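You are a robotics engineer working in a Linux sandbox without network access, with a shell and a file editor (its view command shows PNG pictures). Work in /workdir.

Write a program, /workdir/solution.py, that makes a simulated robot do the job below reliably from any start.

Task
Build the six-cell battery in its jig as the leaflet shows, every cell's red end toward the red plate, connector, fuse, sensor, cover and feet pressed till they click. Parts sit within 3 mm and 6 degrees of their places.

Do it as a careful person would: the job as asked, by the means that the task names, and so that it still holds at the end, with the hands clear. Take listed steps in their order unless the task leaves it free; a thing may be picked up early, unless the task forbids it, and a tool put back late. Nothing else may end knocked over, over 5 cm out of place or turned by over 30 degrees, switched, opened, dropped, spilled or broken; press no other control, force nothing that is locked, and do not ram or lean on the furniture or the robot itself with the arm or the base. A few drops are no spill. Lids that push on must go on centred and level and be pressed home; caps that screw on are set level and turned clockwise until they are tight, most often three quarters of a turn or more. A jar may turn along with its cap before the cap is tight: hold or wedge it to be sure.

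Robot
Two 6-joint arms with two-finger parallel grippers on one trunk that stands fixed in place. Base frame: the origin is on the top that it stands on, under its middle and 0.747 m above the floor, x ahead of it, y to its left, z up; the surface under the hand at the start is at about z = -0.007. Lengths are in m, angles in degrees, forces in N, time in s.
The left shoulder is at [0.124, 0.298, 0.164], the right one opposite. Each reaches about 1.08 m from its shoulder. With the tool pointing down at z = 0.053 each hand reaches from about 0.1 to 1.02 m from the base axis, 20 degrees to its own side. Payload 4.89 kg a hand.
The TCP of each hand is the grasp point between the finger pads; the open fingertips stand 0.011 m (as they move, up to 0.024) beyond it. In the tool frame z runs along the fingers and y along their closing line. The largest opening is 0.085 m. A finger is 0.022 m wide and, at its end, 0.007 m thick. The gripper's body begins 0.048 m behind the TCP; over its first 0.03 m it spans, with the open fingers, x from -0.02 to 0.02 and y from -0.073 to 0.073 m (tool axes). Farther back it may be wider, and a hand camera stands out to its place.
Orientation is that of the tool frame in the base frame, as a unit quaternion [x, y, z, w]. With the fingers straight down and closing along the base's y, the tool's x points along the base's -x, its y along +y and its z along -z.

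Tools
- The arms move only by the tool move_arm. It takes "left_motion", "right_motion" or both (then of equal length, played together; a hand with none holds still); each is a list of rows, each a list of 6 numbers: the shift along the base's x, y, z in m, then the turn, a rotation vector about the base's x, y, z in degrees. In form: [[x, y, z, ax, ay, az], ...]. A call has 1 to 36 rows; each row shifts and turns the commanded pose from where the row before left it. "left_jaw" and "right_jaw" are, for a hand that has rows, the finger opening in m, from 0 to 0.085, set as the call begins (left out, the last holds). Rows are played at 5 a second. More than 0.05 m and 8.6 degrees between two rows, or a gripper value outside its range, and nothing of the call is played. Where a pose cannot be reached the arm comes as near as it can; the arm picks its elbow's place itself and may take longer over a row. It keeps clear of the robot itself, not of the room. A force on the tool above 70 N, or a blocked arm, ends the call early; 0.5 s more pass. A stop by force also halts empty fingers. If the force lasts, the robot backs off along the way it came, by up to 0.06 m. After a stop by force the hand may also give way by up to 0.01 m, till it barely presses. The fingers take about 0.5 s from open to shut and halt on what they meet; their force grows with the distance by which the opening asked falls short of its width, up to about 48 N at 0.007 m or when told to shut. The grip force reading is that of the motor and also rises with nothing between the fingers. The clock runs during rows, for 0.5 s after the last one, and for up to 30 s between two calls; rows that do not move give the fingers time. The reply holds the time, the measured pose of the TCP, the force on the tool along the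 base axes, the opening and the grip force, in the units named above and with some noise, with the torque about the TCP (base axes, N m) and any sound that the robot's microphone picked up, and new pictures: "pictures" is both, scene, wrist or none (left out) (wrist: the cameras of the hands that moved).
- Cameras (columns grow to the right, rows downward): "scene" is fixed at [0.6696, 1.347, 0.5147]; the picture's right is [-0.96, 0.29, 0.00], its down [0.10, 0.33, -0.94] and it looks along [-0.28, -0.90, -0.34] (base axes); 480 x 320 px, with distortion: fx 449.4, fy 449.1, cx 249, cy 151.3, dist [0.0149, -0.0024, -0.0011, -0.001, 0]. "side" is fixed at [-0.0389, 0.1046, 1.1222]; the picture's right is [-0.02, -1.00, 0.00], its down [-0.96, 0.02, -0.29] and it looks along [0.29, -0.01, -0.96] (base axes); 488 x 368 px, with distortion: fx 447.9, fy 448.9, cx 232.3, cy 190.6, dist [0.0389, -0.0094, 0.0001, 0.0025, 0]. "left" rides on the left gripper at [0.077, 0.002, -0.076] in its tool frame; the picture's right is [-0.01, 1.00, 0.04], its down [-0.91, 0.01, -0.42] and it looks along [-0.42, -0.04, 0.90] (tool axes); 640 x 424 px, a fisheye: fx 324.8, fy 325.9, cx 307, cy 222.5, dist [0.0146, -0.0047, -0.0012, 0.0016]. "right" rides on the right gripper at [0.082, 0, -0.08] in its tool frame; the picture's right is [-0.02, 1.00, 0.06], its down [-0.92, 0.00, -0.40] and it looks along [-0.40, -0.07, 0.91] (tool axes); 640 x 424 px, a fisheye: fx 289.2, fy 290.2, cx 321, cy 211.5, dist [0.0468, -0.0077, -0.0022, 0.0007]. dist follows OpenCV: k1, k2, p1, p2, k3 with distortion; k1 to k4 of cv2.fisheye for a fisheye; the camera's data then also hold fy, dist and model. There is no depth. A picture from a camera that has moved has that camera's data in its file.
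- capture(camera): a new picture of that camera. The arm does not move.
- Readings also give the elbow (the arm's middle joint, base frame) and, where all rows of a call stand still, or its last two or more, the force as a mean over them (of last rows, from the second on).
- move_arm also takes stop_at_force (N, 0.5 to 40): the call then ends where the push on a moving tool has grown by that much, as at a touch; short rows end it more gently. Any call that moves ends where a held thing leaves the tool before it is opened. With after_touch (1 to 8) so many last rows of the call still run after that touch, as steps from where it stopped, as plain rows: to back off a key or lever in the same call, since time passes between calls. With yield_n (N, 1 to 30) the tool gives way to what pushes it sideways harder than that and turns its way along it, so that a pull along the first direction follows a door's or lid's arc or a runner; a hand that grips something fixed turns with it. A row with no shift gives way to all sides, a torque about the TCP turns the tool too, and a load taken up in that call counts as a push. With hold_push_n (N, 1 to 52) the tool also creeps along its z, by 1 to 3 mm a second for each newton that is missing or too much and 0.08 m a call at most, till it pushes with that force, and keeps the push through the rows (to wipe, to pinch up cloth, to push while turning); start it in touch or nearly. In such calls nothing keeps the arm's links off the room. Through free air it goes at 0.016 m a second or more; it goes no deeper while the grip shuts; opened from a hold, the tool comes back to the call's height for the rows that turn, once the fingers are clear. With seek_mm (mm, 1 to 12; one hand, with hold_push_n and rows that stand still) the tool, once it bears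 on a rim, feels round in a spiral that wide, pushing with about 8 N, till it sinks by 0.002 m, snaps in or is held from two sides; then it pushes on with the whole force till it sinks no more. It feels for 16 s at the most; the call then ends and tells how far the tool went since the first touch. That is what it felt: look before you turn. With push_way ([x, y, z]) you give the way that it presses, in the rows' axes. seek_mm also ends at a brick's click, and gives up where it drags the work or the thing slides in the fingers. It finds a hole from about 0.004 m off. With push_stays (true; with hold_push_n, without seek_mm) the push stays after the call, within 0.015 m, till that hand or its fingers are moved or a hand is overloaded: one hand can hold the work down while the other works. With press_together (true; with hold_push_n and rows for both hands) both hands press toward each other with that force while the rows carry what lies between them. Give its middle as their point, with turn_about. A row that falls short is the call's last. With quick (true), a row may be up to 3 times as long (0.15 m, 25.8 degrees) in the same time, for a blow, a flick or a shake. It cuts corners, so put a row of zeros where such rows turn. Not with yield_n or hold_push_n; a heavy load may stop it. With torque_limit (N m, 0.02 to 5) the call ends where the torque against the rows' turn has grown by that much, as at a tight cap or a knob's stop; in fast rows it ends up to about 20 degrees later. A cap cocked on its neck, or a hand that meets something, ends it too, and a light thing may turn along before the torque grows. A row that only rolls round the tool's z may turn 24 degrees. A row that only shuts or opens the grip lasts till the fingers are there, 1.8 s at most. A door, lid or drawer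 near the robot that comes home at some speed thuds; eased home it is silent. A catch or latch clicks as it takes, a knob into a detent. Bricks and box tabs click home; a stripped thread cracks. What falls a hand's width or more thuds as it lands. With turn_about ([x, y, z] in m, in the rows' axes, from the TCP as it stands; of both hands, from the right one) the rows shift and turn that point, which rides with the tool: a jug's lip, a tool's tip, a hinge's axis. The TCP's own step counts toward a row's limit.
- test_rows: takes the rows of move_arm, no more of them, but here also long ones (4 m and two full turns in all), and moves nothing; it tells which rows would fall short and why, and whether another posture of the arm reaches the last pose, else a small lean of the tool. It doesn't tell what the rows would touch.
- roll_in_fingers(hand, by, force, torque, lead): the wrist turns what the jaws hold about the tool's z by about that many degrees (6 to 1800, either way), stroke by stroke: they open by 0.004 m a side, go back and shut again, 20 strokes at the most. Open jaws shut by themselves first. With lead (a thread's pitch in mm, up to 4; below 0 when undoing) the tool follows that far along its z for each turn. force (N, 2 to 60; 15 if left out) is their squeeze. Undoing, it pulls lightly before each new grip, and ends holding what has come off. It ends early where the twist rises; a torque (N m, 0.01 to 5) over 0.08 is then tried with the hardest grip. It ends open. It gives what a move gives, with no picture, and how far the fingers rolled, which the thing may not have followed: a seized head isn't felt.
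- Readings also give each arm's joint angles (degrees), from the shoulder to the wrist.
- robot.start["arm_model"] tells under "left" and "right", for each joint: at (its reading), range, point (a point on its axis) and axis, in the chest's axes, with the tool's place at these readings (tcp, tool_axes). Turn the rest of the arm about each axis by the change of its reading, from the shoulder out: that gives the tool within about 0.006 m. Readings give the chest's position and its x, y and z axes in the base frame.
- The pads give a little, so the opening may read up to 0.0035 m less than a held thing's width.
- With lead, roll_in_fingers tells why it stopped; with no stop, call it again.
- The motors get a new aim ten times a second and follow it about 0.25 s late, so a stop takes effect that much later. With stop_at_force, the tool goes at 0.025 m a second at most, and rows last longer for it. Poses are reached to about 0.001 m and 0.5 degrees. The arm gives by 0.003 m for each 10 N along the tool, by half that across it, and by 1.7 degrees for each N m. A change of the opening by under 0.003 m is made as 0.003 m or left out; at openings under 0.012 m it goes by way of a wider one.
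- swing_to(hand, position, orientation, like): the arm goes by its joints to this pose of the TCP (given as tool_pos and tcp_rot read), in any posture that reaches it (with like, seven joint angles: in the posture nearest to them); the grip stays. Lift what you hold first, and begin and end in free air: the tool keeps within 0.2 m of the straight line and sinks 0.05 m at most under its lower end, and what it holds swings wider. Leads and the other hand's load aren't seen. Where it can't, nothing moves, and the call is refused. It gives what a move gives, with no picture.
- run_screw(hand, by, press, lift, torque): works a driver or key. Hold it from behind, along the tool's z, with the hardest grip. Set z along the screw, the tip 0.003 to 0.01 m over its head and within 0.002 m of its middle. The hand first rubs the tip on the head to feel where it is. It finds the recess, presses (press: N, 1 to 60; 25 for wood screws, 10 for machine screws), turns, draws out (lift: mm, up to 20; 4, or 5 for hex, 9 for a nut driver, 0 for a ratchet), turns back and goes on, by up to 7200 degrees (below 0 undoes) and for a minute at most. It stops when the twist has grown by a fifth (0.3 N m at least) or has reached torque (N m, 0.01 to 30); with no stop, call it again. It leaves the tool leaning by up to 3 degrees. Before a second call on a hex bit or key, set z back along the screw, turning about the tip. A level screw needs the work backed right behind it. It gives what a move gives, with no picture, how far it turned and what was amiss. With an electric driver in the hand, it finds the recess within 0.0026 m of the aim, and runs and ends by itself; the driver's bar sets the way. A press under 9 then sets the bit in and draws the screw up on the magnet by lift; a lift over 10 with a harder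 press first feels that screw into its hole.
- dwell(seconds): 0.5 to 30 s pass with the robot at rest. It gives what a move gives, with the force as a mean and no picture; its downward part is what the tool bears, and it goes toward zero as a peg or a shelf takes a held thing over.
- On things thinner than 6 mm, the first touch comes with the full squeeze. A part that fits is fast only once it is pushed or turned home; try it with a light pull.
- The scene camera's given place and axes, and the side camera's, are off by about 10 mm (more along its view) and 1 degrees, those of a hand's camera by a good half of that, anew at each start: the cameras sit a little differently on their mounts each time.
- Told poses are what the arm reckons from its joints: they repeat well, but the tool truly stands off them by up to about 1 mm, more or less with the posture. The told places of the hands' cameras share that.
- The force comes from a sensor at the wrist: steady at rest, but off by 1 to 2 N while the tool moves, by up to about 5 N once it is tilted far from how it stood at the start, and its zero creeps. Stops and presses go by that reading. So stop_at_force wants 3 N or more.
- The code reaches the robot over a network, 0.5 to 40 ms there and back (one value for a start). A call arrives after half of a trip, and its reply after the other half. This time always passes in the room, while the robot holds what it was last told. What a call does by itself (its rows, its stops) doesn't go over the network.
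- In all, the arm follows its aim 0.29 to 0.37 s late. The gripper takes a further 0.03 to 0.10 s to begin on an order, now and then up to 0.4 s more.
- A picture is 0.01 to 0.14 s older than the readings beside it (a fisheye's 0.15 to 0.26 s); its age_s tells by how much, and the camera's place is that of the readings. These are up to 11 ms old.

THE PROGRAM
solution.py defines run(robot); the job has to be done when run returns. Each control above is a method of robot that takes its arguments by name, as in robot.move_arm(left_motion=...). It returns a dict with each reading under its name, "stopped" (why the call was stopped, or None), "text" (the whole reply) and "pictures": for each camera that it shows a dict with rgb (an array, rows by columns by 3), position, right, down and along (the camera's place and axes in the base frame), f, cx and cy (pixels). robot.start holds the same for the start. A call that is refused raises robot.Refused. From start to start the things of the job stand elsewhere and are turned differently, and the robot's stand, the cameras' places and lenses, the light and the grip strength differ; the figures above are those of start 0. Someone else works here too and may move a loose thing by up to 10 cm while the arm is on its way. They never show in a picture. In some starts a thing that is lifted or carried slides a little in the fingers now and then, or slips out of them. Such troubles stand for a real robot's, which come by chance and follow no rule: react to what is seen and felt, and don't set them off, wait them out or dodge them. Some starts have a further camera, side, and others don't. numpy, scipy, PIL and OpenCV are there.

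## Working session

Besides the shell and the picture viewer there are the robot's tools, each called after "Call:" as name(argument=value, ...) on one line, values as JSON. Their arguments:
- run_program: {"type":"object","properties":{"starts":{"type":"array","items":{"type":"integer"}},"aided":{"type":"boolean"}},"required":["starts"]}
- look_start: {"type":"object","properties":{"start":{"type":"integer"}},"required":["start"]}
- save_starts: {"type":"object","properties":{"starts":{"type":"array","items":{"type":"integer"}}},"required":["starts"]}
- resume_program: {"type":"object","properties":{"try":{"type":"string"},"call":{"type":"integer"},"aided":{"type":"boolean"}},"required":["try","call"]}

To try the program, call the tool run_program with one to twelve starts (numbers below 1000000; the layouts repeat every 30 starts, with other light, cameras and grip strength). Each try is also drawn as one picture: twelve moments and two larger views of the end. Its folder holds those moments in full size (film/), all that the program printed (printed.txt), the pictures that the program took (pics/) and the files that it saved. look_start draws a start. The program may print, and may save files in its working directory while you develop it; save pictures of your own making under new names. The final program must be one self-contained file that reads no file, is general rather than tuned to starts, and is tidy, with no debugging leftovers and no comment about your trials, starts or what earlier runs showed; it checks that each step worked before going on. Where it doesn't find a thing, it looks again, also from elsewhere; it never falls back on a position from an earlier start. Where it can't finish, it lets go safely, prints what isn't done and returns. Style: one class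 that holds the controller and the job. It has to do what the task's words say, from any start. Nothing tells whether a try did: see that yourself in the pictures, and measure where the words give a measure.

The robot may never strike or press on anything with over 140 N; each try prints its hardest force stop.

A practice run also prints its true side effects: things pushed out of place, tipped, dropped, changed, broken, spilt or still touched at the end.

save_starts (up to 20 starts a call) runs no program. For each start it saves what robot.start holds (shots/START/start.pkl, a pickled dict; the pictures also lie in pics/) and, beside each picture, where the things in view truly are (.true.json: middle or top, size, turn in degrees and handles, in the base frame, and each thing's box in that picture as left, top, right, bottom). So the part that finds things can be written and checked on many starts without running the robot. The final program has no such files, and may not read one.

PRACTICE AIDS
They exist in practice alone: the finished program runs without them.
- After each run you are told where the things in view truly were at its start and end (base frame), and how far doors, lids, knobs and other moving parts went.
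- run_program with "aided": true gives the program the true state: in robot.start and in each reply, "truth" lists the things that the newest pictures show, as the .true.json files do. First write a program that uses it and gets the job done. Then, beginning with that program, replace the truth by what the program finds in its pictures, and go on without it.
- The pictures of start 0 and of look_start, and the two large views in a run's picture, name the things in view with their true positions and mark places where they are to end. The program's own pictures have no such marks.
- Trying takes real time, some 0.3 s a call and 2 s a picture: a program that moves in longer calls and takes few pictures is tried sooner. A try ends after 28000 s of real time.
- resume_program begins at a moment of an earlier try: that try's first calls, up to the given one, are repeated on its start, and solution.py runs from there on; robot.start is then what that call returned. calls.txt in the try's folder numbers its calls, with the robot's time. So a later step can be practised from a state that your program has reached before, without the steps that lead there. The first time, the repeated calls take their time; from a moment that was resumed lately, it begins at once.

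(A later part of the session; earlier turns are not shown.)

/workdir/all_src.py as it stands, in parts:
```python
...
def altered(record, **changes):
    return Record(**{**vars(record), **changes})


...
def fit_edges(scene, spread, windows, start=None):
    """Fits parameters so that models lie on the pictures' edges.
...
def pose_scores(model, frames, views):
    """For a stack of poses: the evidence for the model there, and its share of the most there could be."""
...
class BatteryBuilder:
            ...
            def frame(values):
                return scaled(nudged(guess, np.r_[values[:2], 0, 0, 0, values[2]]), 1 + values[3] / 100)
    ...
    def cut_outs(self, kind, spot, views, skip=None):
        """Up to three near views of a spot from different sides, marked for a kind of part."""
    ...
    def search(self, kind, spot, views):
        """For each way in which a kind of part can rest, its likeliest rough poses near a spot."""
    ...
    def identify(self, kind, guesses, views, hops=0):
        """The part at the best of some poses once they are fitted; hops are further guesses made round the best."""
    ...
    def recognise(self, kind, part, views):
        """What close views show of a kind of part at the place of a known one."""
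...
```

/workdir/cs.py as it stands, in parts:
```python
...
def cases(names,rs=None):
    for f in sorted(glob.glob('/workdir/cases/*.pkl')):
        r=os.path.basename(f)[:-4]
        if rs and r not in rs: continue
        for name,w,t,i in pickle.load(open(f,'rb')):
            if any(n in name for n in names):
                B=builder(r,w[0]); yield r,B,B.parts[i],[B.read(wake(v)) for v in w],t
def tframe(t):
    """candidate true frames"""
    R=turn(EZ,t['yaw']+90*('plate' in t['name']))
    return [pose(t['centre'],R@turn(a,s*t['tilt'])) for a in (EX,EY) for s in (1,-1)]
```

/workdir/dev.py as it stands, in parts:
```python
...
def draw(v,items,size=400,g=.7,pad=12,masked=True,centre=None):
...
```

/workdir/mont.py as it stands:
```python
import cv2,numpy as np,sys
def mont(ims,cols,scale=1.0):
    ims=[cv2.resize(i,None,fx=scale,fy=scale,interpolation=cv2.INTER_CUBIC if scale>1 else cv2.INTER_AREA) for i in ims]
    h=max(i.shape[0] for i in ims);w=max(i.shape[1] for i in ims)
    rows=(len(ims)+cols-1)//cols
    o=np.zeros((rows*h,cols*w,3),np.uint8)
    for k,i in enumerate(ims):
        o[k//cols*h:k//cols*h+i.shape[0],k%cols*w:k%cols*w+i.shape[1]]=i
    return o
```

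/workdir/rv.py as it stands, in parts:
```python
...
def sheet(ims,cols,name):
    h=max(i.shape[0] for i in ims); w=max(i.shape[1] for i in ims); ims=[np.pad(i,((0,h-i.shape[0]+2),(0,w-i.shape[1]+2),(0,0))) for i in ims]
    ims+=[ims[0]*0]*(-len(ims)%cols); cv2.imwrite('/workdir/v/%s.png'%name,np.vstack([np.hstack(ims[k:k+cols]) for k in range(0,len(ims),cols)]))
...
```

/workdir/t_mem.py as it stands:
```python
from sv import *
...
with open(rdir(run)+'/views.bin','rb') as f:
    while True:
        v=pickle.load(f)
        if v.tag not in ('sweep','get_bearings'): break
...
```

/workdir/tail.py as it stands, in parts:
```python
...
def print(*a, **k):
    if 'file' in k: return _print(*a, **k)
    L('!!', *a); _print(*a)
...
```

```bash
cd /workdir && cat src/d_vis.py; cat rv.py ed.py par.sh t_mem.py sv.py t_ex.py
```

```text
# ---------------------------------------------------------------- cameras and model fitting

def project(view, points, camera=None):
    """Fisheye pixels of points in the base frame."""
    camera = view.camera if camera is None else camera
    local = (points - camera[:3, 3]) @ camera[:3, :3]
    radius = np.sqrt(local[..., 0] ** 2 + local[..., 1] ** 2) + 1e-12
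    angle = np.minimum(np.arctan2(radius, local[..., 2]), 1.6)
    square, k = angle * angle, view.distortion
    bent = angle * (1 + square * (k[0] + square * (k[1] + square * (k[2] + square * k[3]))))
    return local[..., :2] * (bent / radius)[..., None] * view.focal + view.centre


def sight_lines(view, pixels):
    """Unit rays through pixels, in the camera's axes."""
    plain = (pixels - view.centre) / view.focal
    bent = np.linalg.norm(plain, axis=-1) + 1e-12
    angle, k = bent, view.distortion
    for _ in range(8):
        square = angle * angle
        angle = bent / (1 + square * (k[0] + square * (k[1] + square * (k[2] + square * k[3]))))
    return np.concatenate([plain * (np.sin(angle) / bent)[..., None], np.cos(angle)[..., None]], -1)


def sample(image, pixels, mode=cv2.INTER_LINEAR):
    """The image's values at pixels of any shape; zero outside it."""
    flat = pixels.reshape(-1, 2)
    grid = np.zeros((len(flat) // 1024 + 1, 1024, 2), np.float32)
    grid.reshape(-1, 2)[:len(flat)] = flat
    values = cv2.remap(image, grid, None, mode).reshape((-1,) + image.shape[2:])
    return values[:len(flat)].reshape(pixels.shape[:-1] + image.shape[2:])


def altered(record, **changes):
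    return Record(**{**vars(record), **changes})


def blank_out(view, corners, margin):
    """Marks the pixels behind a convex body as hidden."""
    starts, ends = (corners[each] for each in np.triu_indices(len(corners), 1))
    points = corners if len(corners) > 24 else np.linspace(starts, ends, 9).reshape(-1, 3)
    points = points[unit(points - view.camera[:3, 3]) @ view.camera[:3, 2] > 0.15]
    if len(points) > 2:
        hull = cv2.convexHull(project(view, points).round().astype(np.int32))
        cv2.fillConvexPoly(view.clear, hull, 0)
        cv2.polylines(view.clear, [hull], True, 0, 2 * margin + 1)


def frame_view(view, mount, margin=2):
    """Sets a view's camera pose and marks the pixels that are lit and not taken up by the robot."""
    view.camera = view.told @ mount
    circle = np.linalg.norm(project(view, turn(EY, 63) @ EZ, pose()) - view.centre)
    view.lit = cv2.circle(np.zeros(view.image.shape[:2], np.uint8), tuple(map(int, view.centre)), int(circle), 1, -1)
    view.lit = np.pad(view.lit[4:-4, 4:-4], 4)
    view.clear = view.lit.copy()
    for _, corners in gripper_solids(view.opening):
        blank_out(view, placed(view.tool, corners * MM), margin)
    points, radii = robot_balls(view.hand, view.tool, view.other)
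    ranges = np.linalg.norm(points - view.camera[:3, 3], axis=1)
    ahead = (points - view.camera[:3, 3]) @ view.camera[:3, 2] > 0.1 * ranges
    for pixel, share in zip(project(view, points[ahead]), (radii / ranges)[ahead]):
        cv2.circle(view.clear, tuple(map(int, pixel)), int(1.05 * view.focal[0] * np.arcsin(min(share, 0.7))), 0, -1)
    return view


def visible_edges(model, eye):
    """Which edge pieces face an eye that is given in the model's frame."""
    first, second = dot(eye - model.middles, model.firsts) > 0, dot(eye - model.middles, model.seconds) > 0
    return np.where(model.smooth, first != second, first | second)


def hidden_by(model, eye, points):
    """Which points the model hides from an eye, all in the model's frame."""
    rays = eye - points
    starts = points + 0.15 * MM * unit(rays)
    hidden = np.zeros(len(points), bool)
    for planes in model.planes:
        height, rate = starts @ planes[:, :3].T + planes[:, 3] + 1e-6, rays @ planes[:, :3].T + 1e-15
        enter = np.where(rate < 0, -height / rate, 0).max(1)
        leave = np.where(rate > 0, -height / rate, 1).min(1)
        hidden |= enter < leave
    return hidden


def edges_in_sight(view, camera, model, frame, blockers=()):
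    """Middles and spans, in the model's frame, of the edge pieces that a view shows."""
    eye = placed(np.linalg.inv(frame), camera[:3, 3])
    keep = visible_edges(model, eye)
    middles, spans = model.middles[keep], model.spans[keep]
    keep = np.abs(dot(unit(spans), unit(eye - middles))) < 0.95
    if len(model.planes) > 1:
        keep &= ~hidden_by(model, eye, middles)
    for other, other_frame in blockers:
        back = inverse(other_frame)
        keep &= ~hidden_by(other, placed(back, camera[:3, 3]), placed(back @ frame, middles))
    keep &= sample(view.clear, project(view, placed(frame, middles), camera)) > 0
    return middles[keep], spans[keep]


def measure_edges(view, camera, middles, spans, window):
    """Finds the picture's edge near each piece: its plane of sight, strength and offset in pixels."""
    centre = project(view, middles, camera)
    run = project(view, middles + spans / 2, camera) - project(view, middles - spans / 2, camera)
    across = unit(run[:, ::-1] * [-1, 1])
    offsets = np.arange(-window - 2, window + 2.1, 0.5)
    pixels = (centre[:, None, None] + np.linspace(-0.4, 0.4, 5)[:, None, None] * run[:, None, None]
              + offsets[:, None] * across[:, None, None])
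    profile = sample(view.image, pixels, cv2.INTER_CUBIC).mean(1)
    slope = 2 * np.linalg.norm(ndimage.gaussian_filter1d(profile, 1.0, axis=1, order=1), axis=2)
    before, here, after = slope[:, :-2], slope[:, 1:-1], slope[:, 2:]
    peaks = (here > before) & (here >= after) & (np.abs(offsets[1:-1]) <= window)
    merit = peaks * np.sqrt(np.maximum(here - 1.0, 0)) * np.exp(-0.8 * (offsets[1:-1] / window) ** 2)
    best = np.arange(len(merit)), merit.argmax(1)
    offset = offsets[1:-1][best[1]] + 0.25 * (before - after)[best] / np.minimum((before - 2 * here + after)[best], -1e-6)
    strength = np.where(merit[best] > 0, np.clip((here[best] - 1.5) / 4.0, 0, 1), 0)
    offset = np.where(strength > 0, offset, 0)
    found = centre + offset[:, None] * across
    return unit(np.cross(sight_lines(view, found - unit(run)), sight_lines(view, found + unit(run)))), strength, offset


def fit_edges(scene, spread, windows, start=None):
    """Fits parameters so that models lie on the pictures' edges.

    scene(parameters) lists (view, camera pose, model, model pose, things in front), and
    spread says how far each parameter is expected to lie from zero.  Returns the
    parameters and, for each entry, the share of its edges that the picture bears out.
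    """
    spread = np.asarray(spread, float)
    values = np.zeros(len(spread)) if start is None else np.array(start, float)

    def observe(window):
        found = []
        for view, camera, model, frame, blockers in scene(values):
            middles, spans = edges_in_sight(view, camera, model, frame, blockers)
            found.append((middles,) + measure_edges(view, camera, placed(frame, middles), spans @ frame[:3, :3].T, window))
        return found

    def misses(trial, found):
        return np.concatenate([dot(unit(placed(inverse(camera) @ frame, middles)), planes) * view.focal[0]
                               for (view, camera, _, frame, _), (middles, planes, _, _) in zip(scene(trial), found)])

    for window in windows:
        found = observe(window)
        miss, strength = misses(values, found), np.concatenate([each[2] for each in found])
        slopes = np.array([(misses(values + step, found) - miss) / 0.01 for step in 0.01 * np.eye(len(values))]).T
        step = np.zeros(len(values))
        for softness in (1.0, 0.5, 0.25, 0.2):
            weight = strength / (1 + ((miss + slopes @ step) / (softness * window)) ** 2)
            normal = slopes.T @ (slopes * weight[:, None]) + np.diag(spread ** -2)
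            step = -np.linalg.solve(normal, slopes.T @ (weight * miss) + values / spread ** 2)
        values = values + step
    support = [np.sum(strength * np.exp(-offset ** 2)) / (len(strength) + 1) for _, _, strength, offset in observe(2.5)]
    return values, np.array(support)


# ---------------------------------------------------------------- telling parts from the bench

TABLE, TRAY, JIG, PLINTH = 1, 2, 3, 4
GROUND_SPREAD = {TABLE: (0.05, 0.2, 0.13), TRAY: (0.025, 0.13, 0.05), JIG: (0.07, 0.18, 0.1), PLINTH: (0.05, 0.2, 0.15)}


def greenness(image):
    return (image[..., 1] - image[..., 0]) / (image[..., 1] + image[..., 0] + 5)


def likeness(name, shades, light=1.0, shadow=1.0):
    """How well hue, saturation and brightness agree with a named colour, from 0 to 1; shadow may dim and tint it further."""
    hue, latitude, dullest, richest, darkest, brightest = COLOURS[name]
    hues, saturations, values = shades[..., 0], shades[..., 1], shades[..., 2] / light
    misfit = (np.maximum(np.abs(wrapped(hues - hue)) - latitude, 0) / 7) ** 2
    misfit += ((saturations - np.clip(saturations, dullest, richest / shadow)) / (0.05 + 0.12 * dullest)) ** 2
    misfit += (np.log(values / np.clip(values, darkest * shadow, brightest)) / 0.28) ** 2
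    return np.exp(-misfit / 2)


def usual_colour(image, region):
    """The smooth colour of a region, continued beyond it."""
    small = cv2.resize(np.dstack([image * region[..., None], region.astype(np.float32)]), None,
                       fx=0.25, fy=0.25, interpolation=cv2.INTER_AREA)
    filled = small + 0.01 * cv2.GaussianBlur(small, (0, 0), 5) + 1e-6 * np.r_[np.median(image[region][::7], 0), 1]
    smooth = cv2.medianBlur((filled[..., :3] / filled[..., 3:] + 0.49).astype(np.uint8), 27)
    return cv2.resize(smooth.astype(np.float32), region.shape[::-1])


def weigh_pixels(view, balance, paint, busy):
    """Works out each pixel's colour, how unlike the bare bench it is, and the run of the edges."""
    image = cv2.GaussianBlur(view.image, (0, 0), 0.8)
    view.shades = cv2.cvtColor(image * balance + 4, cv2.COLOR_RGB2HSV)
    bleached = (image.max(-1) > 220) & (view.shades[..., 1] < 0.17) | (image.min(-1) > 220)
    view.shades[bleached, :2] = COLOURS["cream"][0], 0.11
    green, value, plain = greenness(image * balance), view.shades[..., 2], (view.clear > 0) & ~busy
    view.bench = paint > 0
    table = value[plain & (paint == TABLE)]
    value /= 2.2 * np.median(table) if len(table) > 500 else np.percentile(value, 90)
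    view.odd = np.zeros_like(value)
    white = np.percentile(np.r_[value[plain & (paint == TRAY)], 1], 80)
    for ground, typical in ((TABLE, green > 0.04), (TRAY, (value > 0.68 * white) & (view.shades[..., 1] < 0.2)),
                            (JIG, green < -0.04), (PLINTH, (value < 0.6) & (view.shades[..., 1] < 0.25))):
        here = paint == ground
        region = here & plain & typical
        if region.sum() > 30:
            change = np.log((image[here] + 6) / (usual_colour(image, region)[here] + 6))
            tint, darker, lighter = GROUND_SPREAD[ground]
            light = change.mean(1)
            misfit = (change.std(1) / tint) ** 2 + (light / np.where(light < 0, darker, lighter)) ** 2
            view.odd[here] = np.clip((misfit - 1.5) / 5, 0, 1)
    vivid = np.max([likeness(name, view.shades[busy]) for name in ("blue", "yellow")], 0) ** 4
    view.odd[busy] *= np.where(paint[busy] == TRAY, np.clip(-20 * green[busy] - 0.5, vivid, 1), vivid)
    view.sure = np.where(busy, view.odd, 1)
    across, down = (cv2.Sobel(image, -1, *order) / (8 * np.sqrt(image + 20)) for order in ((1, 0), (0, 1)))
    energy = dot(across, across) + dot(down, down)
    view.grain = np.dstack([dot(across, across) - dot(down, down), 2 * dot(across, down)])
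    view.grain /= (cv2.dilate(energy, np.ones((3, 3))) + 0.06)[..., None]


def discount(view, model, frame):
    """Takes the pixels that a fitted part accounts for as no sign of anything else."""
    rest = altered(view, clear=np.ones_like(view.clear))
    blank_out(rest, placed(frame, CORNERS * model.half if len(model.bodies) > 2 else model.corners), 2)
    here = rest.clear == 0
    view.odd[here] *= 1 - np.max([likeness(name, view.shades[here], light) for name in model.colours for light in (SIDE_LIGHT, 1)], 0)
    view.sure[here] = np.maximum(view.odd[here], 0.25)


def pose_scores(model, frames, views):
    """For a stack of poses: the evidence for the model there, and its share of the most there could be."""
    evidence, most, weights = np.zeros(len(frames)), 1e-9, 1e-9
    some = np.random.default_rng(0).permutation(len(model.middles))[:200]
    lengths = np.linalg.norm(model.spans[some], axis=1) / MM * len(model.middles) / len(some)
    points, middles, aheads = (placed(frames, each) for each in (model.points, model.middles[some], (model.middles + 0.1 * model.spans)[some]))
    for view in views:
        eyes = ((view.camera[:3, 3] - frames[:, :3, 3])[:, None] @ frames[:, :3, :3])[:, 0]
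        slants = unit(eyes) @ model.normals.T
        owner, index = np.nonzero((slants > 0.05) & (points[..., 2] > under(view.rim, points)))
        pixels = project(view, points[owner, index])
        tones = (model.tones + 2 * (frames[:, 2, :3] @ model.normals.T > 0.7))[owner, index]
        faces = owner, model.patch * slants[owner, index], sample(view.clear, pixels), np.choose(tones, sample(view.marks, pixels).T)
        first, second = (eyes @ normals[some].T > dot(normals, model.middles)[some] for normals in (model.firsts, model.seconds))
        owner, index = np.nonzero(np.where(model.smooth[some], first != second, first | second) & (middles[..., 2] > under(view.rim, middles)))
        pixels, ahead = project(view, middles[owner, index]), project(view, aheads[owner, index])
        (u, v), grain = unit(ahead - pixels).T, sample(view.grain, pixels)
        edges = (owner, lengths[index] * np.where((first != second)[owner, index], 3, 1.2), grain[:, 2],
                 (grain[:, 0] * (v * v - u * u) - 2 * grain[:, 1] * u * v - 0.25) / 0.75)
        weight = 1 / np.median(dot(eyes, eyes))
        weights += weight
        for owner, area, seen, agreement in (faces, edges):
            evidence += weight * np.bincount(owner, area * seen * agreement, len(frames))
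            most += weight * np.bincount(owner, area * (0.3 + 0.7 * seen), len(frames))
    return evidence / weights, evidence / most


def marked(view, model, spot, others):
    """A cut-out of a view round a spot, scored for the model's two colours, with other parts left out."""
    view = altered(view, clear=view.clear.copy())
    for other, frame in others:
        blank_out(view, placed(frame, other.corners if len(other.bodies) < 3 else CORNERS * other.half), 0)
    pixels = project(view, spot + CORNERS * (model.half.max() * np.array([1.2, 1.2, 0]) + 0.025))
    (x0, y0), (x1, y1) = np.clip([pixels.min(0), pixels.max(0)], [[0], [2]], np.array(view.clear.shape[::-1]) - [[2], [0]]).astype(int)
    image, shades, odd, sure, clear, grain = (each[y0:y1, x0:x1] for each in (
        view.image, view.shades, view.odd, view.sure, view.clear, view.grain))
    tones = [likeness(name, shades, light, light) * np.maximum(0.7 + 1.1 * odd, 1.3 * (name == "paper")) - 0.7 - 0.1 * sure
             for light in (SIDE_LIGHT, 1.0) for name in model.colours]
    return altered(view, image=image, clear=clear, centre=view.centre - (x0, y0), marks=np.float32(np.dstack(tones)),
                   grain=np.float32(np.dstack([grain, clear * (0.2 + 0.8 * sure)])))


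def lettering(sign, frame, view):
    """How clearly a view shows a part's print, from 1 up where it is there; None where that face is out of sight."""
    print_points = placed(frame, sign.patches[0])
    if (unit(view.camera[:3, 3] - print_points[0]) @ frame[:3, :3] @ sign.normal < 0.25
            or sample(view.clear, project(view, print_points)).min() == 0):
        return None
    shifts = np.outer(np.arange(-1, 1.1, 0.5) * MM, sign.across)[:, None]
    ink, *bare = (np.log(sample(view.image, project(view, placed(frame, patch + shifts))) + 25).mean(1) @ sign.tint for patch in sign.patches)
    return np.min(ink - bare, 0).max()
"""replay helpers for runs with views.bin"""
from dev import *
import zlib
def rdir(run): return sorted(glob.glob('/workdir/runs/%s*'%run))[0]
def rviews(run):
    out=[]
    with open(rdir(run)+'/views.bin','rb') as f:
        while True:
            try: out.append(pickle.load(f))
            except EOFError: return out
_K={}
def builder(run,v):
    B=BatteryBuilder.__new__(BatteryBuilder); st=pickle.loads(pickle.dumps(v.state if hasattr(v,'state') else v)); vars(B).update(st)
    if run not in _K: _K.clear(); _K[run]=dict(pickle.loads(zlib.decompress(open(rdir(run)+'/big.bin','rb').read())),kinds=part_kinds(B.scale),jig_shape=jig_model(B.scale))
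    vars(B).update(_K[run])
    for p in B.parts: p.kind=B.kinds[p.kind]
    vars(B).pop('parks',0); vars(B).setdefault('dismissed',[]); B.bare=B.ground; B.map_battery(); vars(B).setdefault('refused',{h:[] for h in SIDE})
    for p in B.parts: vars(p).setdefault('presses',0); vars(p).setdefault('trust',.6)
    if B.load: B.load.part=B.parts[B.load.part]
    return B
def tnear(v,name,p):
    c=[t for t in v.truth if name in t['name']]
    return min(c,key=lambda t:np.linalg.norm(p-np.array(t['centre']))) if c else None
def sheet(ims,cols,name):
    h=max(i.shape[0] for i in ims); w=max(i.shape[1] for i in ims); ims=[np.pad(i,((0,h-i.shape[0]+2),(0,w-i.shape[1]+2),(0,0))) for i in ims]
    ims+=[ims[0]*0]*(-len(ims)%cols); cv2.imwrite('/workdir/v/%s.png'%name,np.vstack([np.hstack(ims[k:k+cols]) for k in range(0,len(ims),cols)]))
def state(run,n): return builder(run,pickle.load(open(rdir(run)+'/state_%d.pkl'%n,'rb')))
def near(B,name,xy): return min([p for p in B.parts if name in p.kind.name],key=lambda p:np.linalg.norm(p.frame[:2,3]*1000-xy))
def show(p): return 'NONE' if not p else '%s seat %s w %.0f/%.0f tilt %.0f>%.0f tip %s m %.2f'%((p.hand[0],p.seat,p.width*1000,p.opening*1000)+tuple(np.degrees(np.arccos(-np.clip((x@p.grasp)[2,2],-1,1))) for x in (p.part.frame,p.goal))+((placed(p.grasp,tip_reach(p.width)*EZ)*1000).round(),getattr(p,'merit',0)))
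import glob
def _f(a):
    c=[f for f in sorted(glob.glob('/workdir/src/*.py'))+['/workdir/tail.py'] if a in open(f).read()]; assert len(c)==1,(a,c); return c[0]
def sub(a,b):
    f=_f(a); s=open(f).read(); assert s.count(a)==1,(f,a,s.count(a)); open(f,'w').write(s.replace(a,b))
def put(new,old=None):
    """replace the function/method with the name of new's first def (or old) by new"""
    import re
    new=new.strip('\n')+'\n'; m=re.search(r'^( *)def (\w+)\(',new,re.M); ind=m.group(1); head='\n'+ind+'def '+(old or m.group(2))+'('
    c=[f for f in sorted(glob.glob('/workdir/src/*.py')) if head in open(f).read()]; assert len(c)==1,(head,c)
    s=open(c[0]).read(); i=s.index(head)+1; L=s[i:].split('\n'); k=1
    while k<len(L) and (not L[k].strip() or L[k].startswith(ind+' ')): k+=1
    while not L[k-1].strip(): k-=1
    open(c[0],'w').write(s[:i]+new+'\n'.join(L[k:]))
#!/bin/bash
# usage: par.sh script.py args...  (splits args over 2 procs)
export OMP_NUM_THREADS=1 OPENBLAS_NUM_THREADS=1 OPENCV_FOR_THREADS_NUM=1
f=$1; shift; a=(); b=(); i=0
for x in "$@"; do if ((i++%2)); then b+=($x); else a+=($x); fi; done
(python $f "${a[@]}" 2>&1 & python $f "${b[@]}" 2>&1; wait) | sort -s -n -k1,1
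from sv import *
import resource
run='017_start52'; W=[]; rss('import')
with open(rdir(run)+'/views.bin','rb') as f:
    while True:
        v=pickle.load(f)
        if v.tag not in ('sweep','get_bearings'): break
        wake(v); v.image=v.image.astype(np.uint8 if os.environ.get('U') else np.float32); del v.png,v.state; W.append(v)
B=BatteryBuilder(Record(start=pickle.load(open('/workdir/shots/0/start.pkl','rb')))); rss('views')
for h in SIDE: B.learn_camera([v for v in W[:10] if v.hand==h])
g=B.spot_jig(W[:10]); rss('spot'); B.calibrate(W,g); rss('cal'); B.map_bench(W); rss('map'); [B.read(v) for v in W]; rss('read'); B.take_stock(W); rss('stock')
print(B.scale,B.jig[:3,3]*1000,[(p.kind.name[:4],round(float(p.trust),2)) for p in B.parts])
from rv import *
import re
NAMES={'battery shell':'shell','battery cover':'cover','battery cell':'cell','protection board':'board','battery connector':'connector','thermal fuse':'fuse','heat sensor':'sensor','rubber foot':'foot'}
def survey(run):
    """builder after bearings, read survey views, truth list (name, centre)"""
    W=[]
    with open(rdir(run)+'/views.bin','rb') as f:
        while True:
            v=pickle.load(f)
            if v.tag not in ('sweep','get_bearings'): break
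            W.append(v)
    n=min(int(f.split('_')[-1][:-4]) for f in glob.glob(rdir(run)+'/state_*')); B=state(run,n)
    T=[(NAMES.get(t['name'],t['name']),np.array(t['centre'])) for v in W for t in v.truth]
    log=open(rdir(run)+'/log.txt').read()
    for m in re.finditer(r'== foot \[(.*?)\].*\n.*examined',log): T.append(('foot',np.array(m[1].split(),float)/1000))
    for v in W: wake(v); v.told=shifted(v.told,B.offset[v.hand]); v.tool=shifted(v.tool,B.offset[v.hand]); frame_view(v,B.mount[v.hand]); B.read(v)
    return B,W,T
def real(p,T): return any(n==p.kind.name and np.linalg.norm(c-p.frame[:3,3])<.011 for n,c in T)
def allruns(pat='01[3-9]'): return [d[5:] for d in sorted(glob.glob('runs/%s*'%pat)) if glob.glob(d+'/state_*')]
"""t_ex.py half names... ; prints cases where examine is off"""
from cs import *
half=int(sys.argv[1]); names=os.environ.get('N','').split(',')
rs=[os.path.basename(f)[:-4] for f in sorted(glob.glob('cases/%s*.pkl'%os.environ.get('R','')))][half::2]; res={}; n=0; t0=time.time(); sh={}
for r,B,p,w,t in cases(names,rs):
    it=iter(w[:3] if len(w)>2 else [w[0],altered(w[0],clear=0*w[0].clear),w[1]]); B.look=lambda *a:next(it); B.read=lambda v:v; B.find_again=lambda *a:0; n+=1; name=p.kind.name
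    if p.seat is not None: continue
    try: B.examine(p)
    except RuntimeError as e: print(r,w[0].n,name,'LOST',t and t['tilt']); continue
    res[r,w[0].n]=p.frame
    if w[0].n==179: continue
    if t:
        d=(p.frame[:3,3]-t['centre'])*1000; tilt=np.degrees(np.arccos(np.clip(p.frame[2,2],-1,1))); yaw=wrapped(heading(p.frame[:3,0])-t['yaw']-90*('plate' in name))
        bad=np.linalg.norm(d)>2.2 or name!='cell' and abs(tilt-t['tilt'])>7 or name!='foot' and abs(p.frame[2,0])<.7 and min(abs(yaw),999 if name in('cell','shell','cover') else 180-abs(yaw))>6
        if bad: print(r,w[0].n,name,'d',d.round(1),'tilt %.0f true %d yaw %.0f'%(tilt,t['tilt'],yaw),'up',p.frame[2,:3].round(1))
pickle.dump(res,open('cases/res%d.bin'%half,'wb')); print(999,n,'cases %.0fs'%(time.time()-t0))
```

```bash
cd /workdir && cat cs.py dev.py | head -60; free -m; (time R=017 timeout 560 ./par.sh t_ex.py 0 1) 2>&1 | tail -30
```

```text
from rv import *
def cases(names,rs=None):
    for f in sorted(glob.glob('/workdir/cases/*.pkl')):
        r=os.path.basename(f)[:-4]
        if rs and r not in rs: continue
        for name,w,t,i in pickle.load(open(f,'rb')):
            if any(n in name for n in names):
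                B=builder(r,w[0]); yield r,B,B.parts[i],[B.read(wake(v)) for v in w],t
def tframe(t):
    """candidate true frames"""
    R=turn(EZ,t['yaw']+90*('plate' in t['name']))
    return [pose(t['centre'],R@turn(a,s*t['tilt'])) for a in (EX,EY) for s in (1,-1)]
import glob,pickle,sys,time,os
with open('/tmp/all_src%d'%os.getpid(),'w') as _o: _o.write(''.join(open(f).read() for f in sorted(glob.glob('/workdir/src/*.py'))))
os.replace('/tmp/all_src%d'%os.getpid(),'/workdir/all_src.py')
from all_src import *
from mont import mont
from truth import truth
np.set_printoptions(precision=2,suppress=True,linewidth=170)
def gam(a,g=0.6): return (255*(np.clip(a,0,255)/255.)**g).astype(np.uint8)
def oldviews(run):
    CAL=np.load('cal0.npy'); out=[]
    for tag,h,r in pickle.load(open(f'runs/{run}/log.pkl','rb')):
        p=r['pictures'][h]; told=pose(p['position'],Rotation.from_matrix(np.stack([p['right'],p['down'],p['along']],1)).as_matrix())
        v=Record(hand=h,tag=tag,told=told,camera=told@nudged(pose(),CAL[0 if h=='right' else 1][11:]),image=p['rgb'].astype(np.float32),focal=np.array([p['f'],p['fy']]),centre=np.array([p['cx'],p['cy']]),distortion=p['dist'])
        v.lit=np.ones((424,640),np.float32); v.clear=v.lit.copy()
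        if h+'_tool_pos' in r:
            v.tool=pose(r[h+'_tool_pos'],Rotation.from_quat(r[h+'_tcp_rot']).as_matrix()); v.opening=r[h+'_opening']
            for _,c in gripper_solids(v.opening): blank_out(v,placed(v.tool,c*MM))
        out.append(v)
    return out
def draw(v,items,size=400,g=.7,pad=12,masked=True,centre=None):
    P=np.vstack([project(v,placed(f,m.corners)) for m,f in (items if centre is None else [centre])]); lo,hi=P.min(0)-pad,P.max(0)+pad
    k=size/(hi-lo).max(); wh=np.maximum(((hi-lo)*k).astype(int),8)
    a=cv2.warpAffine(gam(v.image[:,:,::-1],g),np.array([[k,0,-lo[0]*k],[0,k,-lo[1]*k]]),(int(wh[0]),int(wh[1])),flags=cv2.INTER_CUBIC)
    for m,f in items:
        mid,sp=edges_in_sight(v,v.camera,m,f)
        for p,q in zip((project(v,placed(f,mid-sp*.22))-lo)*k*16,(project(v,placed(f,mid+sp*.22))-lo)*k*16):
            cv2.line(a,tuple(map(int,p)),tuple(map(int,q)),(255,0,255),1,cv2.LINE_AA,4)
    return a
def grid(v,F,z,cx,cy,w,h,res,S=.9411,g=.6,plane='xy'):
    ax,ay={'xy':(0,1),'xz':(0,2),'yz':(1,2)}[plane]; az=3-ax-ay
    X,Y=np.meshgrid(cx+(np.arange(int(w/res))-(int(w/res)-1)/2)*res,cy-(np.arange(int(h/res))-(int(h/res)-1)/2)*res)
    P=np.zeros(X.shape+(3,)); P[...,ax]=X; P[...,ay]=Y; P[...,az]=z
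    a=gam(sample(v.image,project(v,placed(F,P*S*MM)),cv2.INTER_CUBIC)[:,:,::-1],g).copy(); st=5 if res<.2 else 10
    for t in range(int(np.ceil((cx-w/2)/st))*st,int(cx+w/2),st):
        u=int(round((t-cx)/res+(a.shape[1]-1)/2)); cv2.line(a,(u,0),(u,8),(0,255,255))
        if t%(2*st)==0: cv2.putText(a,str(t),(u-10,20),0,.35,(0,255,255))
    for t in range(int(np.ceil((cy-h/2)/st))*st,int(cy+h/2),st):
        u=int(round(-(t-cy)/res+(a.shape[0]-1)/2)); cv2.line(a,(0,u),(8,u),(0,255,255)); cv2.putText(a,str(t),(10,u+4),0,.35,(0,255,255))
    return a
def fitdims(groups,make,d0,frames,wins=(4,3,2,2),sp=1.0,pspread=(5,5,5,5,5,5)):
    """groups: list of view lists, each with its own pose; make(dims)->model. Dim slopes from rebuilt models."""
    d=np.array(d0,float); frames=list(frames)
    for w in wins:
        m=make(d); ms=[make(d+e*1e-4) for e in np.eye(len(d))]; A=[];R=[];W=[]
        for gi,(vs,F) in enumerate(zip(groups,frames)):
            for v in vs:
                mid,spn=edges_in_sight(v,v.camera,m,F); pl,st,off=measure_edges(v,v.camera,placed(F,mid),spn@F[:3,:3].T,w)
                f=lambda F,mid: dot(unit(placed(inverse(v.camera)@F,mid)),pl)*v.focal[0]
               total        used        free      shared  buff/cache   available
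Mem:            3983         278        3766          13         125        3704
Swap:              0           0           0
017_start52 135 minus plate LOST None
017_start52 206 minus plate LOST None
017_start52 373 minus plate d [-0.4 -0.7 -1.6] tilt 90 true 67 yaw 179 up [0. 1. 0.]
017_start52 430 minus plate LOST None
017_start52 590 minus plate LOST None
017_start52 753 minus plate LOST None
017_start52 817 minus plate LOST None
017_start52 869 minus plate LOST None
017_start52 887 minus plate LOST None
017_start54 191 link plate d [-2.1 -2.4 -6. ] tilt 90 true 0 yaw -1 up [ 0.  1. -0.]
017_start54 236 link plate d [-0.1 -0.2 -0. ] tilt 90 true 90 yaw 45 up [-0.  1.  0.]
017_start53 606 fuse LOST None
017_start55 890 foot LOST None
999 47 cases 144s
999 93 cases 170s

real	2m50.558s
user	5m10.902s
sys	0m1.664s
```

```bash
cd /workdir && cat lg.sh vw.py sc.py rep.sh; ./lg.sh 017_start54 150 420 -q | cut -c1-220 | head -60; ./lg.sh 017_start55 860 960 -q | cut -c1-200
```

```text
#!/bin/bash
# lg.sh run from to : log lines between call numbers (press lines squeezed)
python - "$@" <<'P'
import sys,re,glob
a,b=int(sys.argv[2]),int(sys.argv[3]); out=[]; pr=False
for l in open(glob.glob('/workdir/runs/%s*'%sys.argv[1])[0]+'/log.txt'):
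    w=l.split()
    if not a<=int(w[0])<=b: continue
    m=re.match(r'\d+ \d+s +[lr] \[(\S+) (\S+) (\S+)\] F \[(\S+) (\S+) (\S+)\] open \S+ *$',l)
    if m:
        t='%s@%s(%s,%s)'%(m[6],m[3],m[4],m[5])
        if pr: out[-1]+=' '+t
        else: out.append(w[0]+' '+t)
        pr=True; continue
    pr=False
    if '-q' in sys.argv and ('_jaw' in l or 'confirmed' in l or ' jig ' in l): continue
    out.append((w[0]+' '+' '.join(w[2:])).replace('it sank and bears again, or is held from two sides','SANK').replace('tool went since the first touch','went')[:200])
print('\n'.join(out))
P
"""vw.py run n1 n2 ... : crops round the shell (or -a whole pictures) of views with those call numbers"""
from rv import *
args=[a for a in sys.argv[2:] if not a.startswith('-')]
V=[v for v in rviews(sys.argv[1]) if any((int(a.split(':')[0])<=v.n<=int(a.split(':')[-1])) for a in args)]
ims=[]
for v in V:
    B=builder(sys.argv[1],v); wake(v)
    if '-a' in sys.argv: a=gam(v.image[:,:,::-1],.7).copy()
    else:
        P=project(v,placed(B.jig,CORNERS*[.12,.04,.02]+[0,0,.02])); lo=np.clip(P.min(0),0,[640,424]).astype(int); hi=np.clip(P.max(0),0,[640,424]).astype(int)
        a=gam(v.image[lo[1]:hi[1],lo[0]:hi[0],::-1],.7); k=min(640/a.shape[1],480/a.shape[0]); a=cv2.resize(a,None,fx=k,fy=k,interpolation=cv2.INTER_CUBIC)
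    cv2.putText(a,'%d %s'%(v.n,v.tag),(3,14),0,.5,(0,255,255)); ims.append(a)
sheet(ims,2 if len(ims)<5 else 3,'x')
"""sc.py run:n ... [-t] : raw crop + overlay (found, or -t true pose) of examine cases"""
from cs import *
res={**pickle.load(open('cases/res0.bin','rb')),**pickle.load(open('cases/res1.bin','rb'))}; ims=[]
for a in sys.argv[1:]:
    if a[0]=='-': continue
    f,n=a.split(':'); f=f[:3]+'_start'+f[4:]
    for name,w,t,i in pickle.load(open('cases/%s.pkl'%f,'rb')):
        if w[0].n!=int(n): continue
        B=builder(f,w[0]); p=B.parts[i]; w=[wake(v) for v in w]; k=p.kind; F=res.get((f,w[0].n),p.frame)
        if '-t' in sys.argv: F=B.refine(k.model,tframe(t)[0],w,(.7,.7,.5,.1,.1,1))[0]
        for v in w: ims+=[draw(v,[],int(os.environ.get("Z",300)),centre=(k.model,F),g=1.3 if 'link' in name else .7),draw(v,[(k.model,F)],int(os.environ.get("Z",300)),g=1.3 if 'link' in name else .7)]
sheet(ims,1200//int(os.environ.get("Z",300)),'x')
#!/bin/bash
# rep.sh RUN : short report of each start of a run
cd /workdir; for d in runs/$1_*; do python - $d <<'P'
import sys,re
t=open(sys.argv[1]+'/log.txt').read(); f=re.search('FINAL (.*)',t); bad=[]
for e in (f.group(1).split('; ') if f else []):
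    v=[float(x) for x in re.search(r'\[(.*?)\]',e).group(1).split()]; y=re.search(r' y(-?\d+) t(\d+)',e); yaw,tilt=(int(y.group(1)),int(y.group(2))) if y else (0,0); n=e[:4]
    if max(map(abs,v))>2 or (n!='foot' and min(abs(yaw),999 if n in('cell','cove') else 180-abs(yaw))>4) or (n!='cell' and tilt>4): bad.append(e if max(map(abs,v))<30 else n)
print(sys.argv[1][5:],t.strip().split('\n')[-1],'snaps',t.count("'snap'"),'seeks',t.count('eek_mm'),'picks',t.count(' plan '),'BAD:' if bad else 'ok','; '.join(bad[:5]))
P
done
159 lower None err [-0.2 -0.8 0.1]
168 load [0.1 -0 0.3 -0 -0.2 -0] sup None est-true [-0.6 -0.6 -0.6] yaw -90 tilt 3
172 lower None err [0.1 0.1 -1]
181 lower -1.3 err [-0.2 -0.1 -1.3]
185 == link plate [174.7 154.9 7.9] wall 463
200 examined up [-0 0 1] est-true [0.5 -0 -0.1] yaw -92 tilt 0
200 plan right seat 0 w 5/17 tilt 0>0 tip [0 0 0.4] [265.3 -60.6 14.3]
207 lower None err [-0.2 -0.5 0.4]
216 load [-0.6 0.1 -0.3 0 0.1 0] sup None est-true [-1 -0.5 -0.2] yaw -90 tilt 3
220 lower None err [-0.1 0 -0]
229 lower -0.5 err [-0.3 -0.2 -0.5]
233 == link plate [94.2 284.4 -4] wall 503
248 examined up [-0 1 0] est-true [-0.1 -0.2 -0] yaw 135 tilt 90
248 !! link plate: there is no way to take the link plate
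251 == link plate [94.9 284.8 -4] wall 526
267 examined up [-0 1 0] est-true [-0 -0.4 -0] yaw 135 tilt 90
267 !! link plate: there is no way to take the link plate
270 == link plate [95 284.6 -4] wall 550
285 examined up [-0 1 0] est-true [-0.1 -0.3 -0] yaw 135 tilt 90
285 !! link plate: there is no way to take the link plate
288 == link plate [94.9 284.7 -4] wall 568
303 examined up [-0 1 0] est-true [0 -0.4 -0] yaw 135 tilt 90
303 !! link plate: there is no way to take the link plate
306 == link plate [95 284.6 -4] wall 586
321 examined up [-0 1 0] est-true [-0.3 -0.2 -0] yaw 135 tilt 90
321 !! link plate: there is no way to take the link plate
324 == link plate [94.7 284.8 -4] wall 606
339 examined up [0 1 0] est-true [-0 -0.2 -0] yaw 135 tilt 90
339 !! link plate: there is no way to take the link plate
342 == link plate [95 284.8 -4] wall 625
357 examined up [-0 1 0] est-true [-0.5 -0.2 -0] yaw 135 tilt 90
357 !! link plate: there is no way to take the link plate
360 == link plate [94.5 284.8 -4] wall 644
375 examined up [-0 1 0] est-true [-0.2 -0.2 -0] yaw 135 tilt 90
375 !! link plate: there is no way to take the link plate
378 == link plate [94.8 284.8 -4] wall 663
387 examined up [-0 1 0] est-true [-0.3 -0.2 -0] yaw 135 tilt 90
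387 !! link plate: there is no way to take the link plate
390 == link plate [94.7 284.8 -4] wall 676
411 examined up [-0 1 0] est-true [-0.4 -0.1 -0] yaw 135 tilt 90
411 !! link plate: there is no way to take the link plate
414 == link plate [94.6 284.9 -4] wall 704
860 examined up [-0 -0.1 1] est-true [0.2 0.3 -0.2] yaw 0 tilt 3
860 plan right seat 0 w 61/73 tilt 3>0 tip [0 0 -0.6] [333.7 -103.7 22.7]
867 lower None err [0 -0.4 0]
876 load [-0.2 0 -0.6 -0 -0 -0] sup None est-true [0.1 -0 0.9] yaw -0 tilt 0
880 r _force 8 [333.5 -103.6 41.7] F [-0 -0 1] open 60.8/86 TOUCH {'heard': 'snap'}
880 lower 1.4 err [0 0.4 1.4]
887 == foot [310.6 327.2 8.5] wall 1130
902 stock MISSING ['foot']
902 !! foot: the foot wasn't where it had been seen
950 stock foot [485 -385] 0.06; foot [450 -435] 0.04 MISSING []
950 == foot [485.2 -385.6 8.8] wall 1189
```

```bash
cd /workdir && python sc.py 017_54:191 && ./lg.sh 017_start55 950 1200 -q | cut -c1-160
```

```text
950 stock foot [485 -385] 0.06; foot [450 -435] 0.04 MISSING []
950 == foot [485.2 -385.6 8.8] wall 1189
963 examined up [-0 0 1]
963 plan right seat 0 w 14/26 tilt 1>0 tip [0 0 0.7] [350.2 -4.9 29.7]
970 lower None err [-0.1 0.1 -0.1]
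979 load [-0 0 -0.3 0 -0.5 0] sup None
983 lower None err [0.1 0.6 1.3]
985 10@55.8(-2,0)
987 r [349.7 -4.6 54.9] F [-3 0 13] open 14.4/78 {'heard': 'snap'}
994 == foot [450.8 -436 8.5] wall 1238
1003 examined up [-0 0 1]
1003 plan right seat 1 w 14/26 tilt 0>0 tip [0 0 0.7] [362.5 -199.5 29.7]
1010 lower None err [0.3 0.3 -0.4]
1019 load [0.3 0 0.4 -0 -0.4 -0] sup None
1023 lower None err [0.4 0.5 2.4]
1025 10@57.1(-0,3)
1027 r [362.5 -199.1 56] F [-2 2 17] open 14.4/88 {'heard': 'snap'}
1039 !! The battery is built.
1039 FINAL shell [0.3 -1.1 -0.4 -0.5]; minus [-0.4 -1.4 0.4] y0 t0; link [-0.7 -0.2 0.4] y1 t0; link [0 -0.3 0.4] y-179 t0; plus [-0.2 0.9 0.4] y-180 t0; board 
1039 done wall 1283 cpu 186
```

View /workdir/v/x.png

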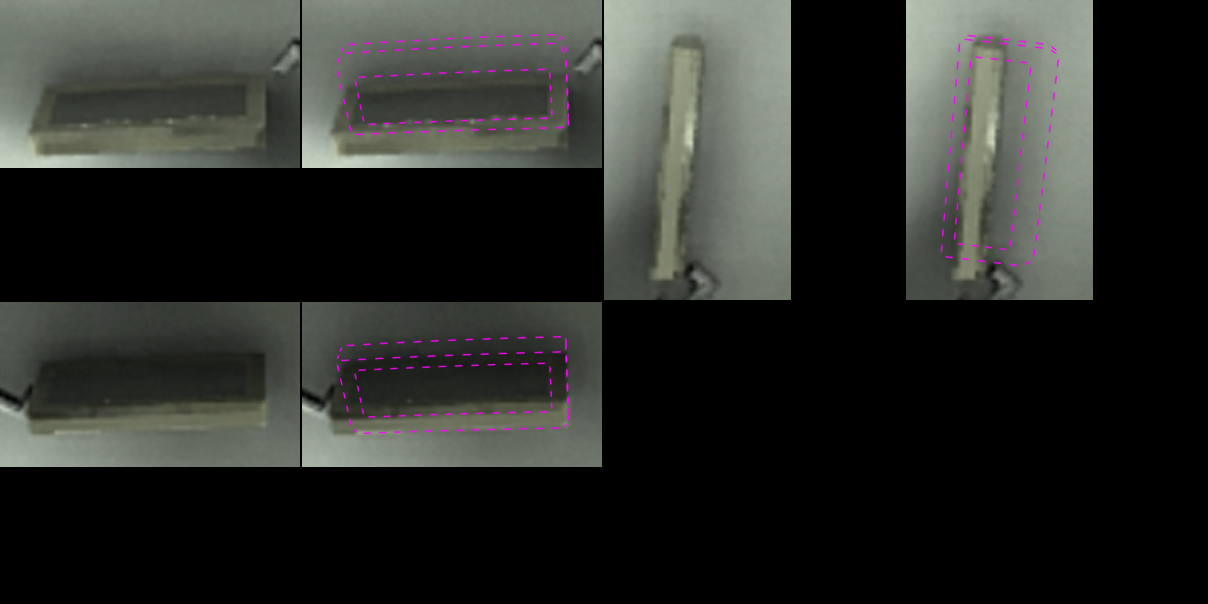

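```bash
cd /workdir && cat > t1.py <<'E'
from cs import *
for r,B,p,w,t in cases(['link'],['017_start54']):
    if w[0].n!=191: continue
    k=p.kind; spot=p.frame[:3,3]; print(spot*1000,p.frame[2,:3],np.array(t['centre'])*1000)
    V=B.cut_outs(k,spot,w,p); print(len(V))
    T=B.identify(k,[tframe(t)[0]],V); print('true',T.evidence,T.trust,T.frame[2,:3])
    for s in range(8):
        B.chance=np.random.default_rng(s)
        G=B.search(k,spot,V)
        print([ (((g[:3,3]-t['centre'])*1000).round(1),round(g[2,2],1),round(B.identify(k,[g],V).evidence)) for g in G])
        f=B.recognise(k,p,w); print('  ',f.evidence,f.trust,f.frame[2,:3])
E
python t1.py
```

```text
[174.68 154.93   7.86] [0. 0. 1.] [175. 156.   8.]
3
true 189.8798602186387 0.4135771443710662 [ 0. -0.  1.]
[(array([ 0.5,  0.3, -0.1]), np.float64(1.0), 211), (array([-0.1, -0.7, -4.5]), np.float64(0.1), 179), (array([-0.1, -0.7, -4.5]), np.float64(-0.1), 193)]
   208.02532728651477 0.46141945423812947 [0. 0. 1.]
[(array([-0.1, -0.6, -0.1]), np.float64(1.0), 184), (array([-1.6, -1.9, -5.3]), np.float64(-0.0), 206), (array([-1.6, -1.9, -5.3]), np.float64(0.0), 177)]
   213.26249594899522 0.4688047522745191 [ 0. -0.  1.]
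[(array([-0. , -0.4, -0. ]), np.float64(1.0), 182), (array([ 1. ,  0.3, -4.5]), np.float64(0.1), 172), (array([ 1. ,  0.3, -4.5]), np.float64(-0.1), 174)]
   209.09906239092157 0.38553594818923387 [ 0.  1. -0.]
[(array([-0.2, -0.7,  0. ]), np.float64(1.0), 182), (array([-1.5, -1.5, -3.9]), np.float64(0.1), 177), (array([-1.5, -1.5, -3.9]), np.float64(-0.1), 177)]
   189.76039235036615 0.41493977244837177 [-0.  0.  1.]
[(array([-0.5, -0.7, -0. ]), np.float64(1.0), 182), (array([-1.2, -1.4, -4.2]), np.float64(0.0), 177), (array([-1.2, -1.4, -4.2]), np.float64(-0.0), 178)]
   206.51854825314416 0.37984913773761464 [ 0.  1. -0.]
[(array([-0.2, -0.4,  0.1]), np.float64(1.0), 182), (array([ 0.3,  0.2, -4.1]), np.float64(0.2), 174), (array([ 0.3,  0.2, -4.1]), np.float64(-0.2), 163)]
   209.26681134037133 0.46205589862184093 [-0.  0.  1.]
[(array([ 0.6, -0.4, -0. ]), np.float64(1.0), 182), (array([-1.5, -1.8, -4.9]), np.float64(-0.0), 176), (array([-1.5, -1.8, -4.9]), np.float64(0.0), 178)]
   219.10647026927234 0.48021052210241233 [0. 0. 1.]
[(array([0.6, 0. , 0.4]), np.float64(1.0), 186), (array([-1.7, -2.1, -5.5]), np.float64(0.0), 207), (array([-1.7, -2.1, -5.5]), np.float64(-0.0), 187)]
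   207.87511080865158 0.3829898256445492 [ 0.  1. -0.]
```

```bash
cd /workdir && cat > t1.py <<'E'
from cs import *
for r,B,p,w,t in cases(['link'],['017_start54']):
    if w[0].n!=191: continue
    k=p.kind; spot=p.frame[:3,3]
    V=B.cut_outs(k,spot,w,p); ims=[]
    for s in (6,7):
        B.chance=np.random.default_rng(s); G=B.search(k,spot,V);[B.identify(k,[g],V) for g in G]
        f=B.recognise(k,p,w)
        sup=fit_edges(lambda x:[(v,v.camera,k.model,f.frame,()) for v in V],[1],())[1]
        print(f.frame[2,:3],(f.frame[:3,3]-t['centre'])*1000,sup,[np.round(pose_scores(k.model,f.frame[None],[v]),2).ravel() for v in V])
        ims+=[draw(v,[(k.model,f.frame)],380,g=.8) for v in w]
    ims+=[draw(altered(v,image=cv2.merge([v.odd*255]*3)),[],380,g=1,centre=(k.model,f.frame)) for v in w]
    sheet(ims,3,'x')
E
python t1.py
```

```text
[0. 0. 1.] [ 0.53 -0.01 -0.14] [0.59 0.47 0.51] [array([267.7 ,   0.27]), array([552.96,   0.43]), array([439.41,   0.35])]
[ 0.  1. -0.] [-2.14 -2.45 -6.04] [0.32 0.43 0.59] [array([162.41,   0.12]), array([729.32,   0.52]), array([496.66,   0.36])]
```

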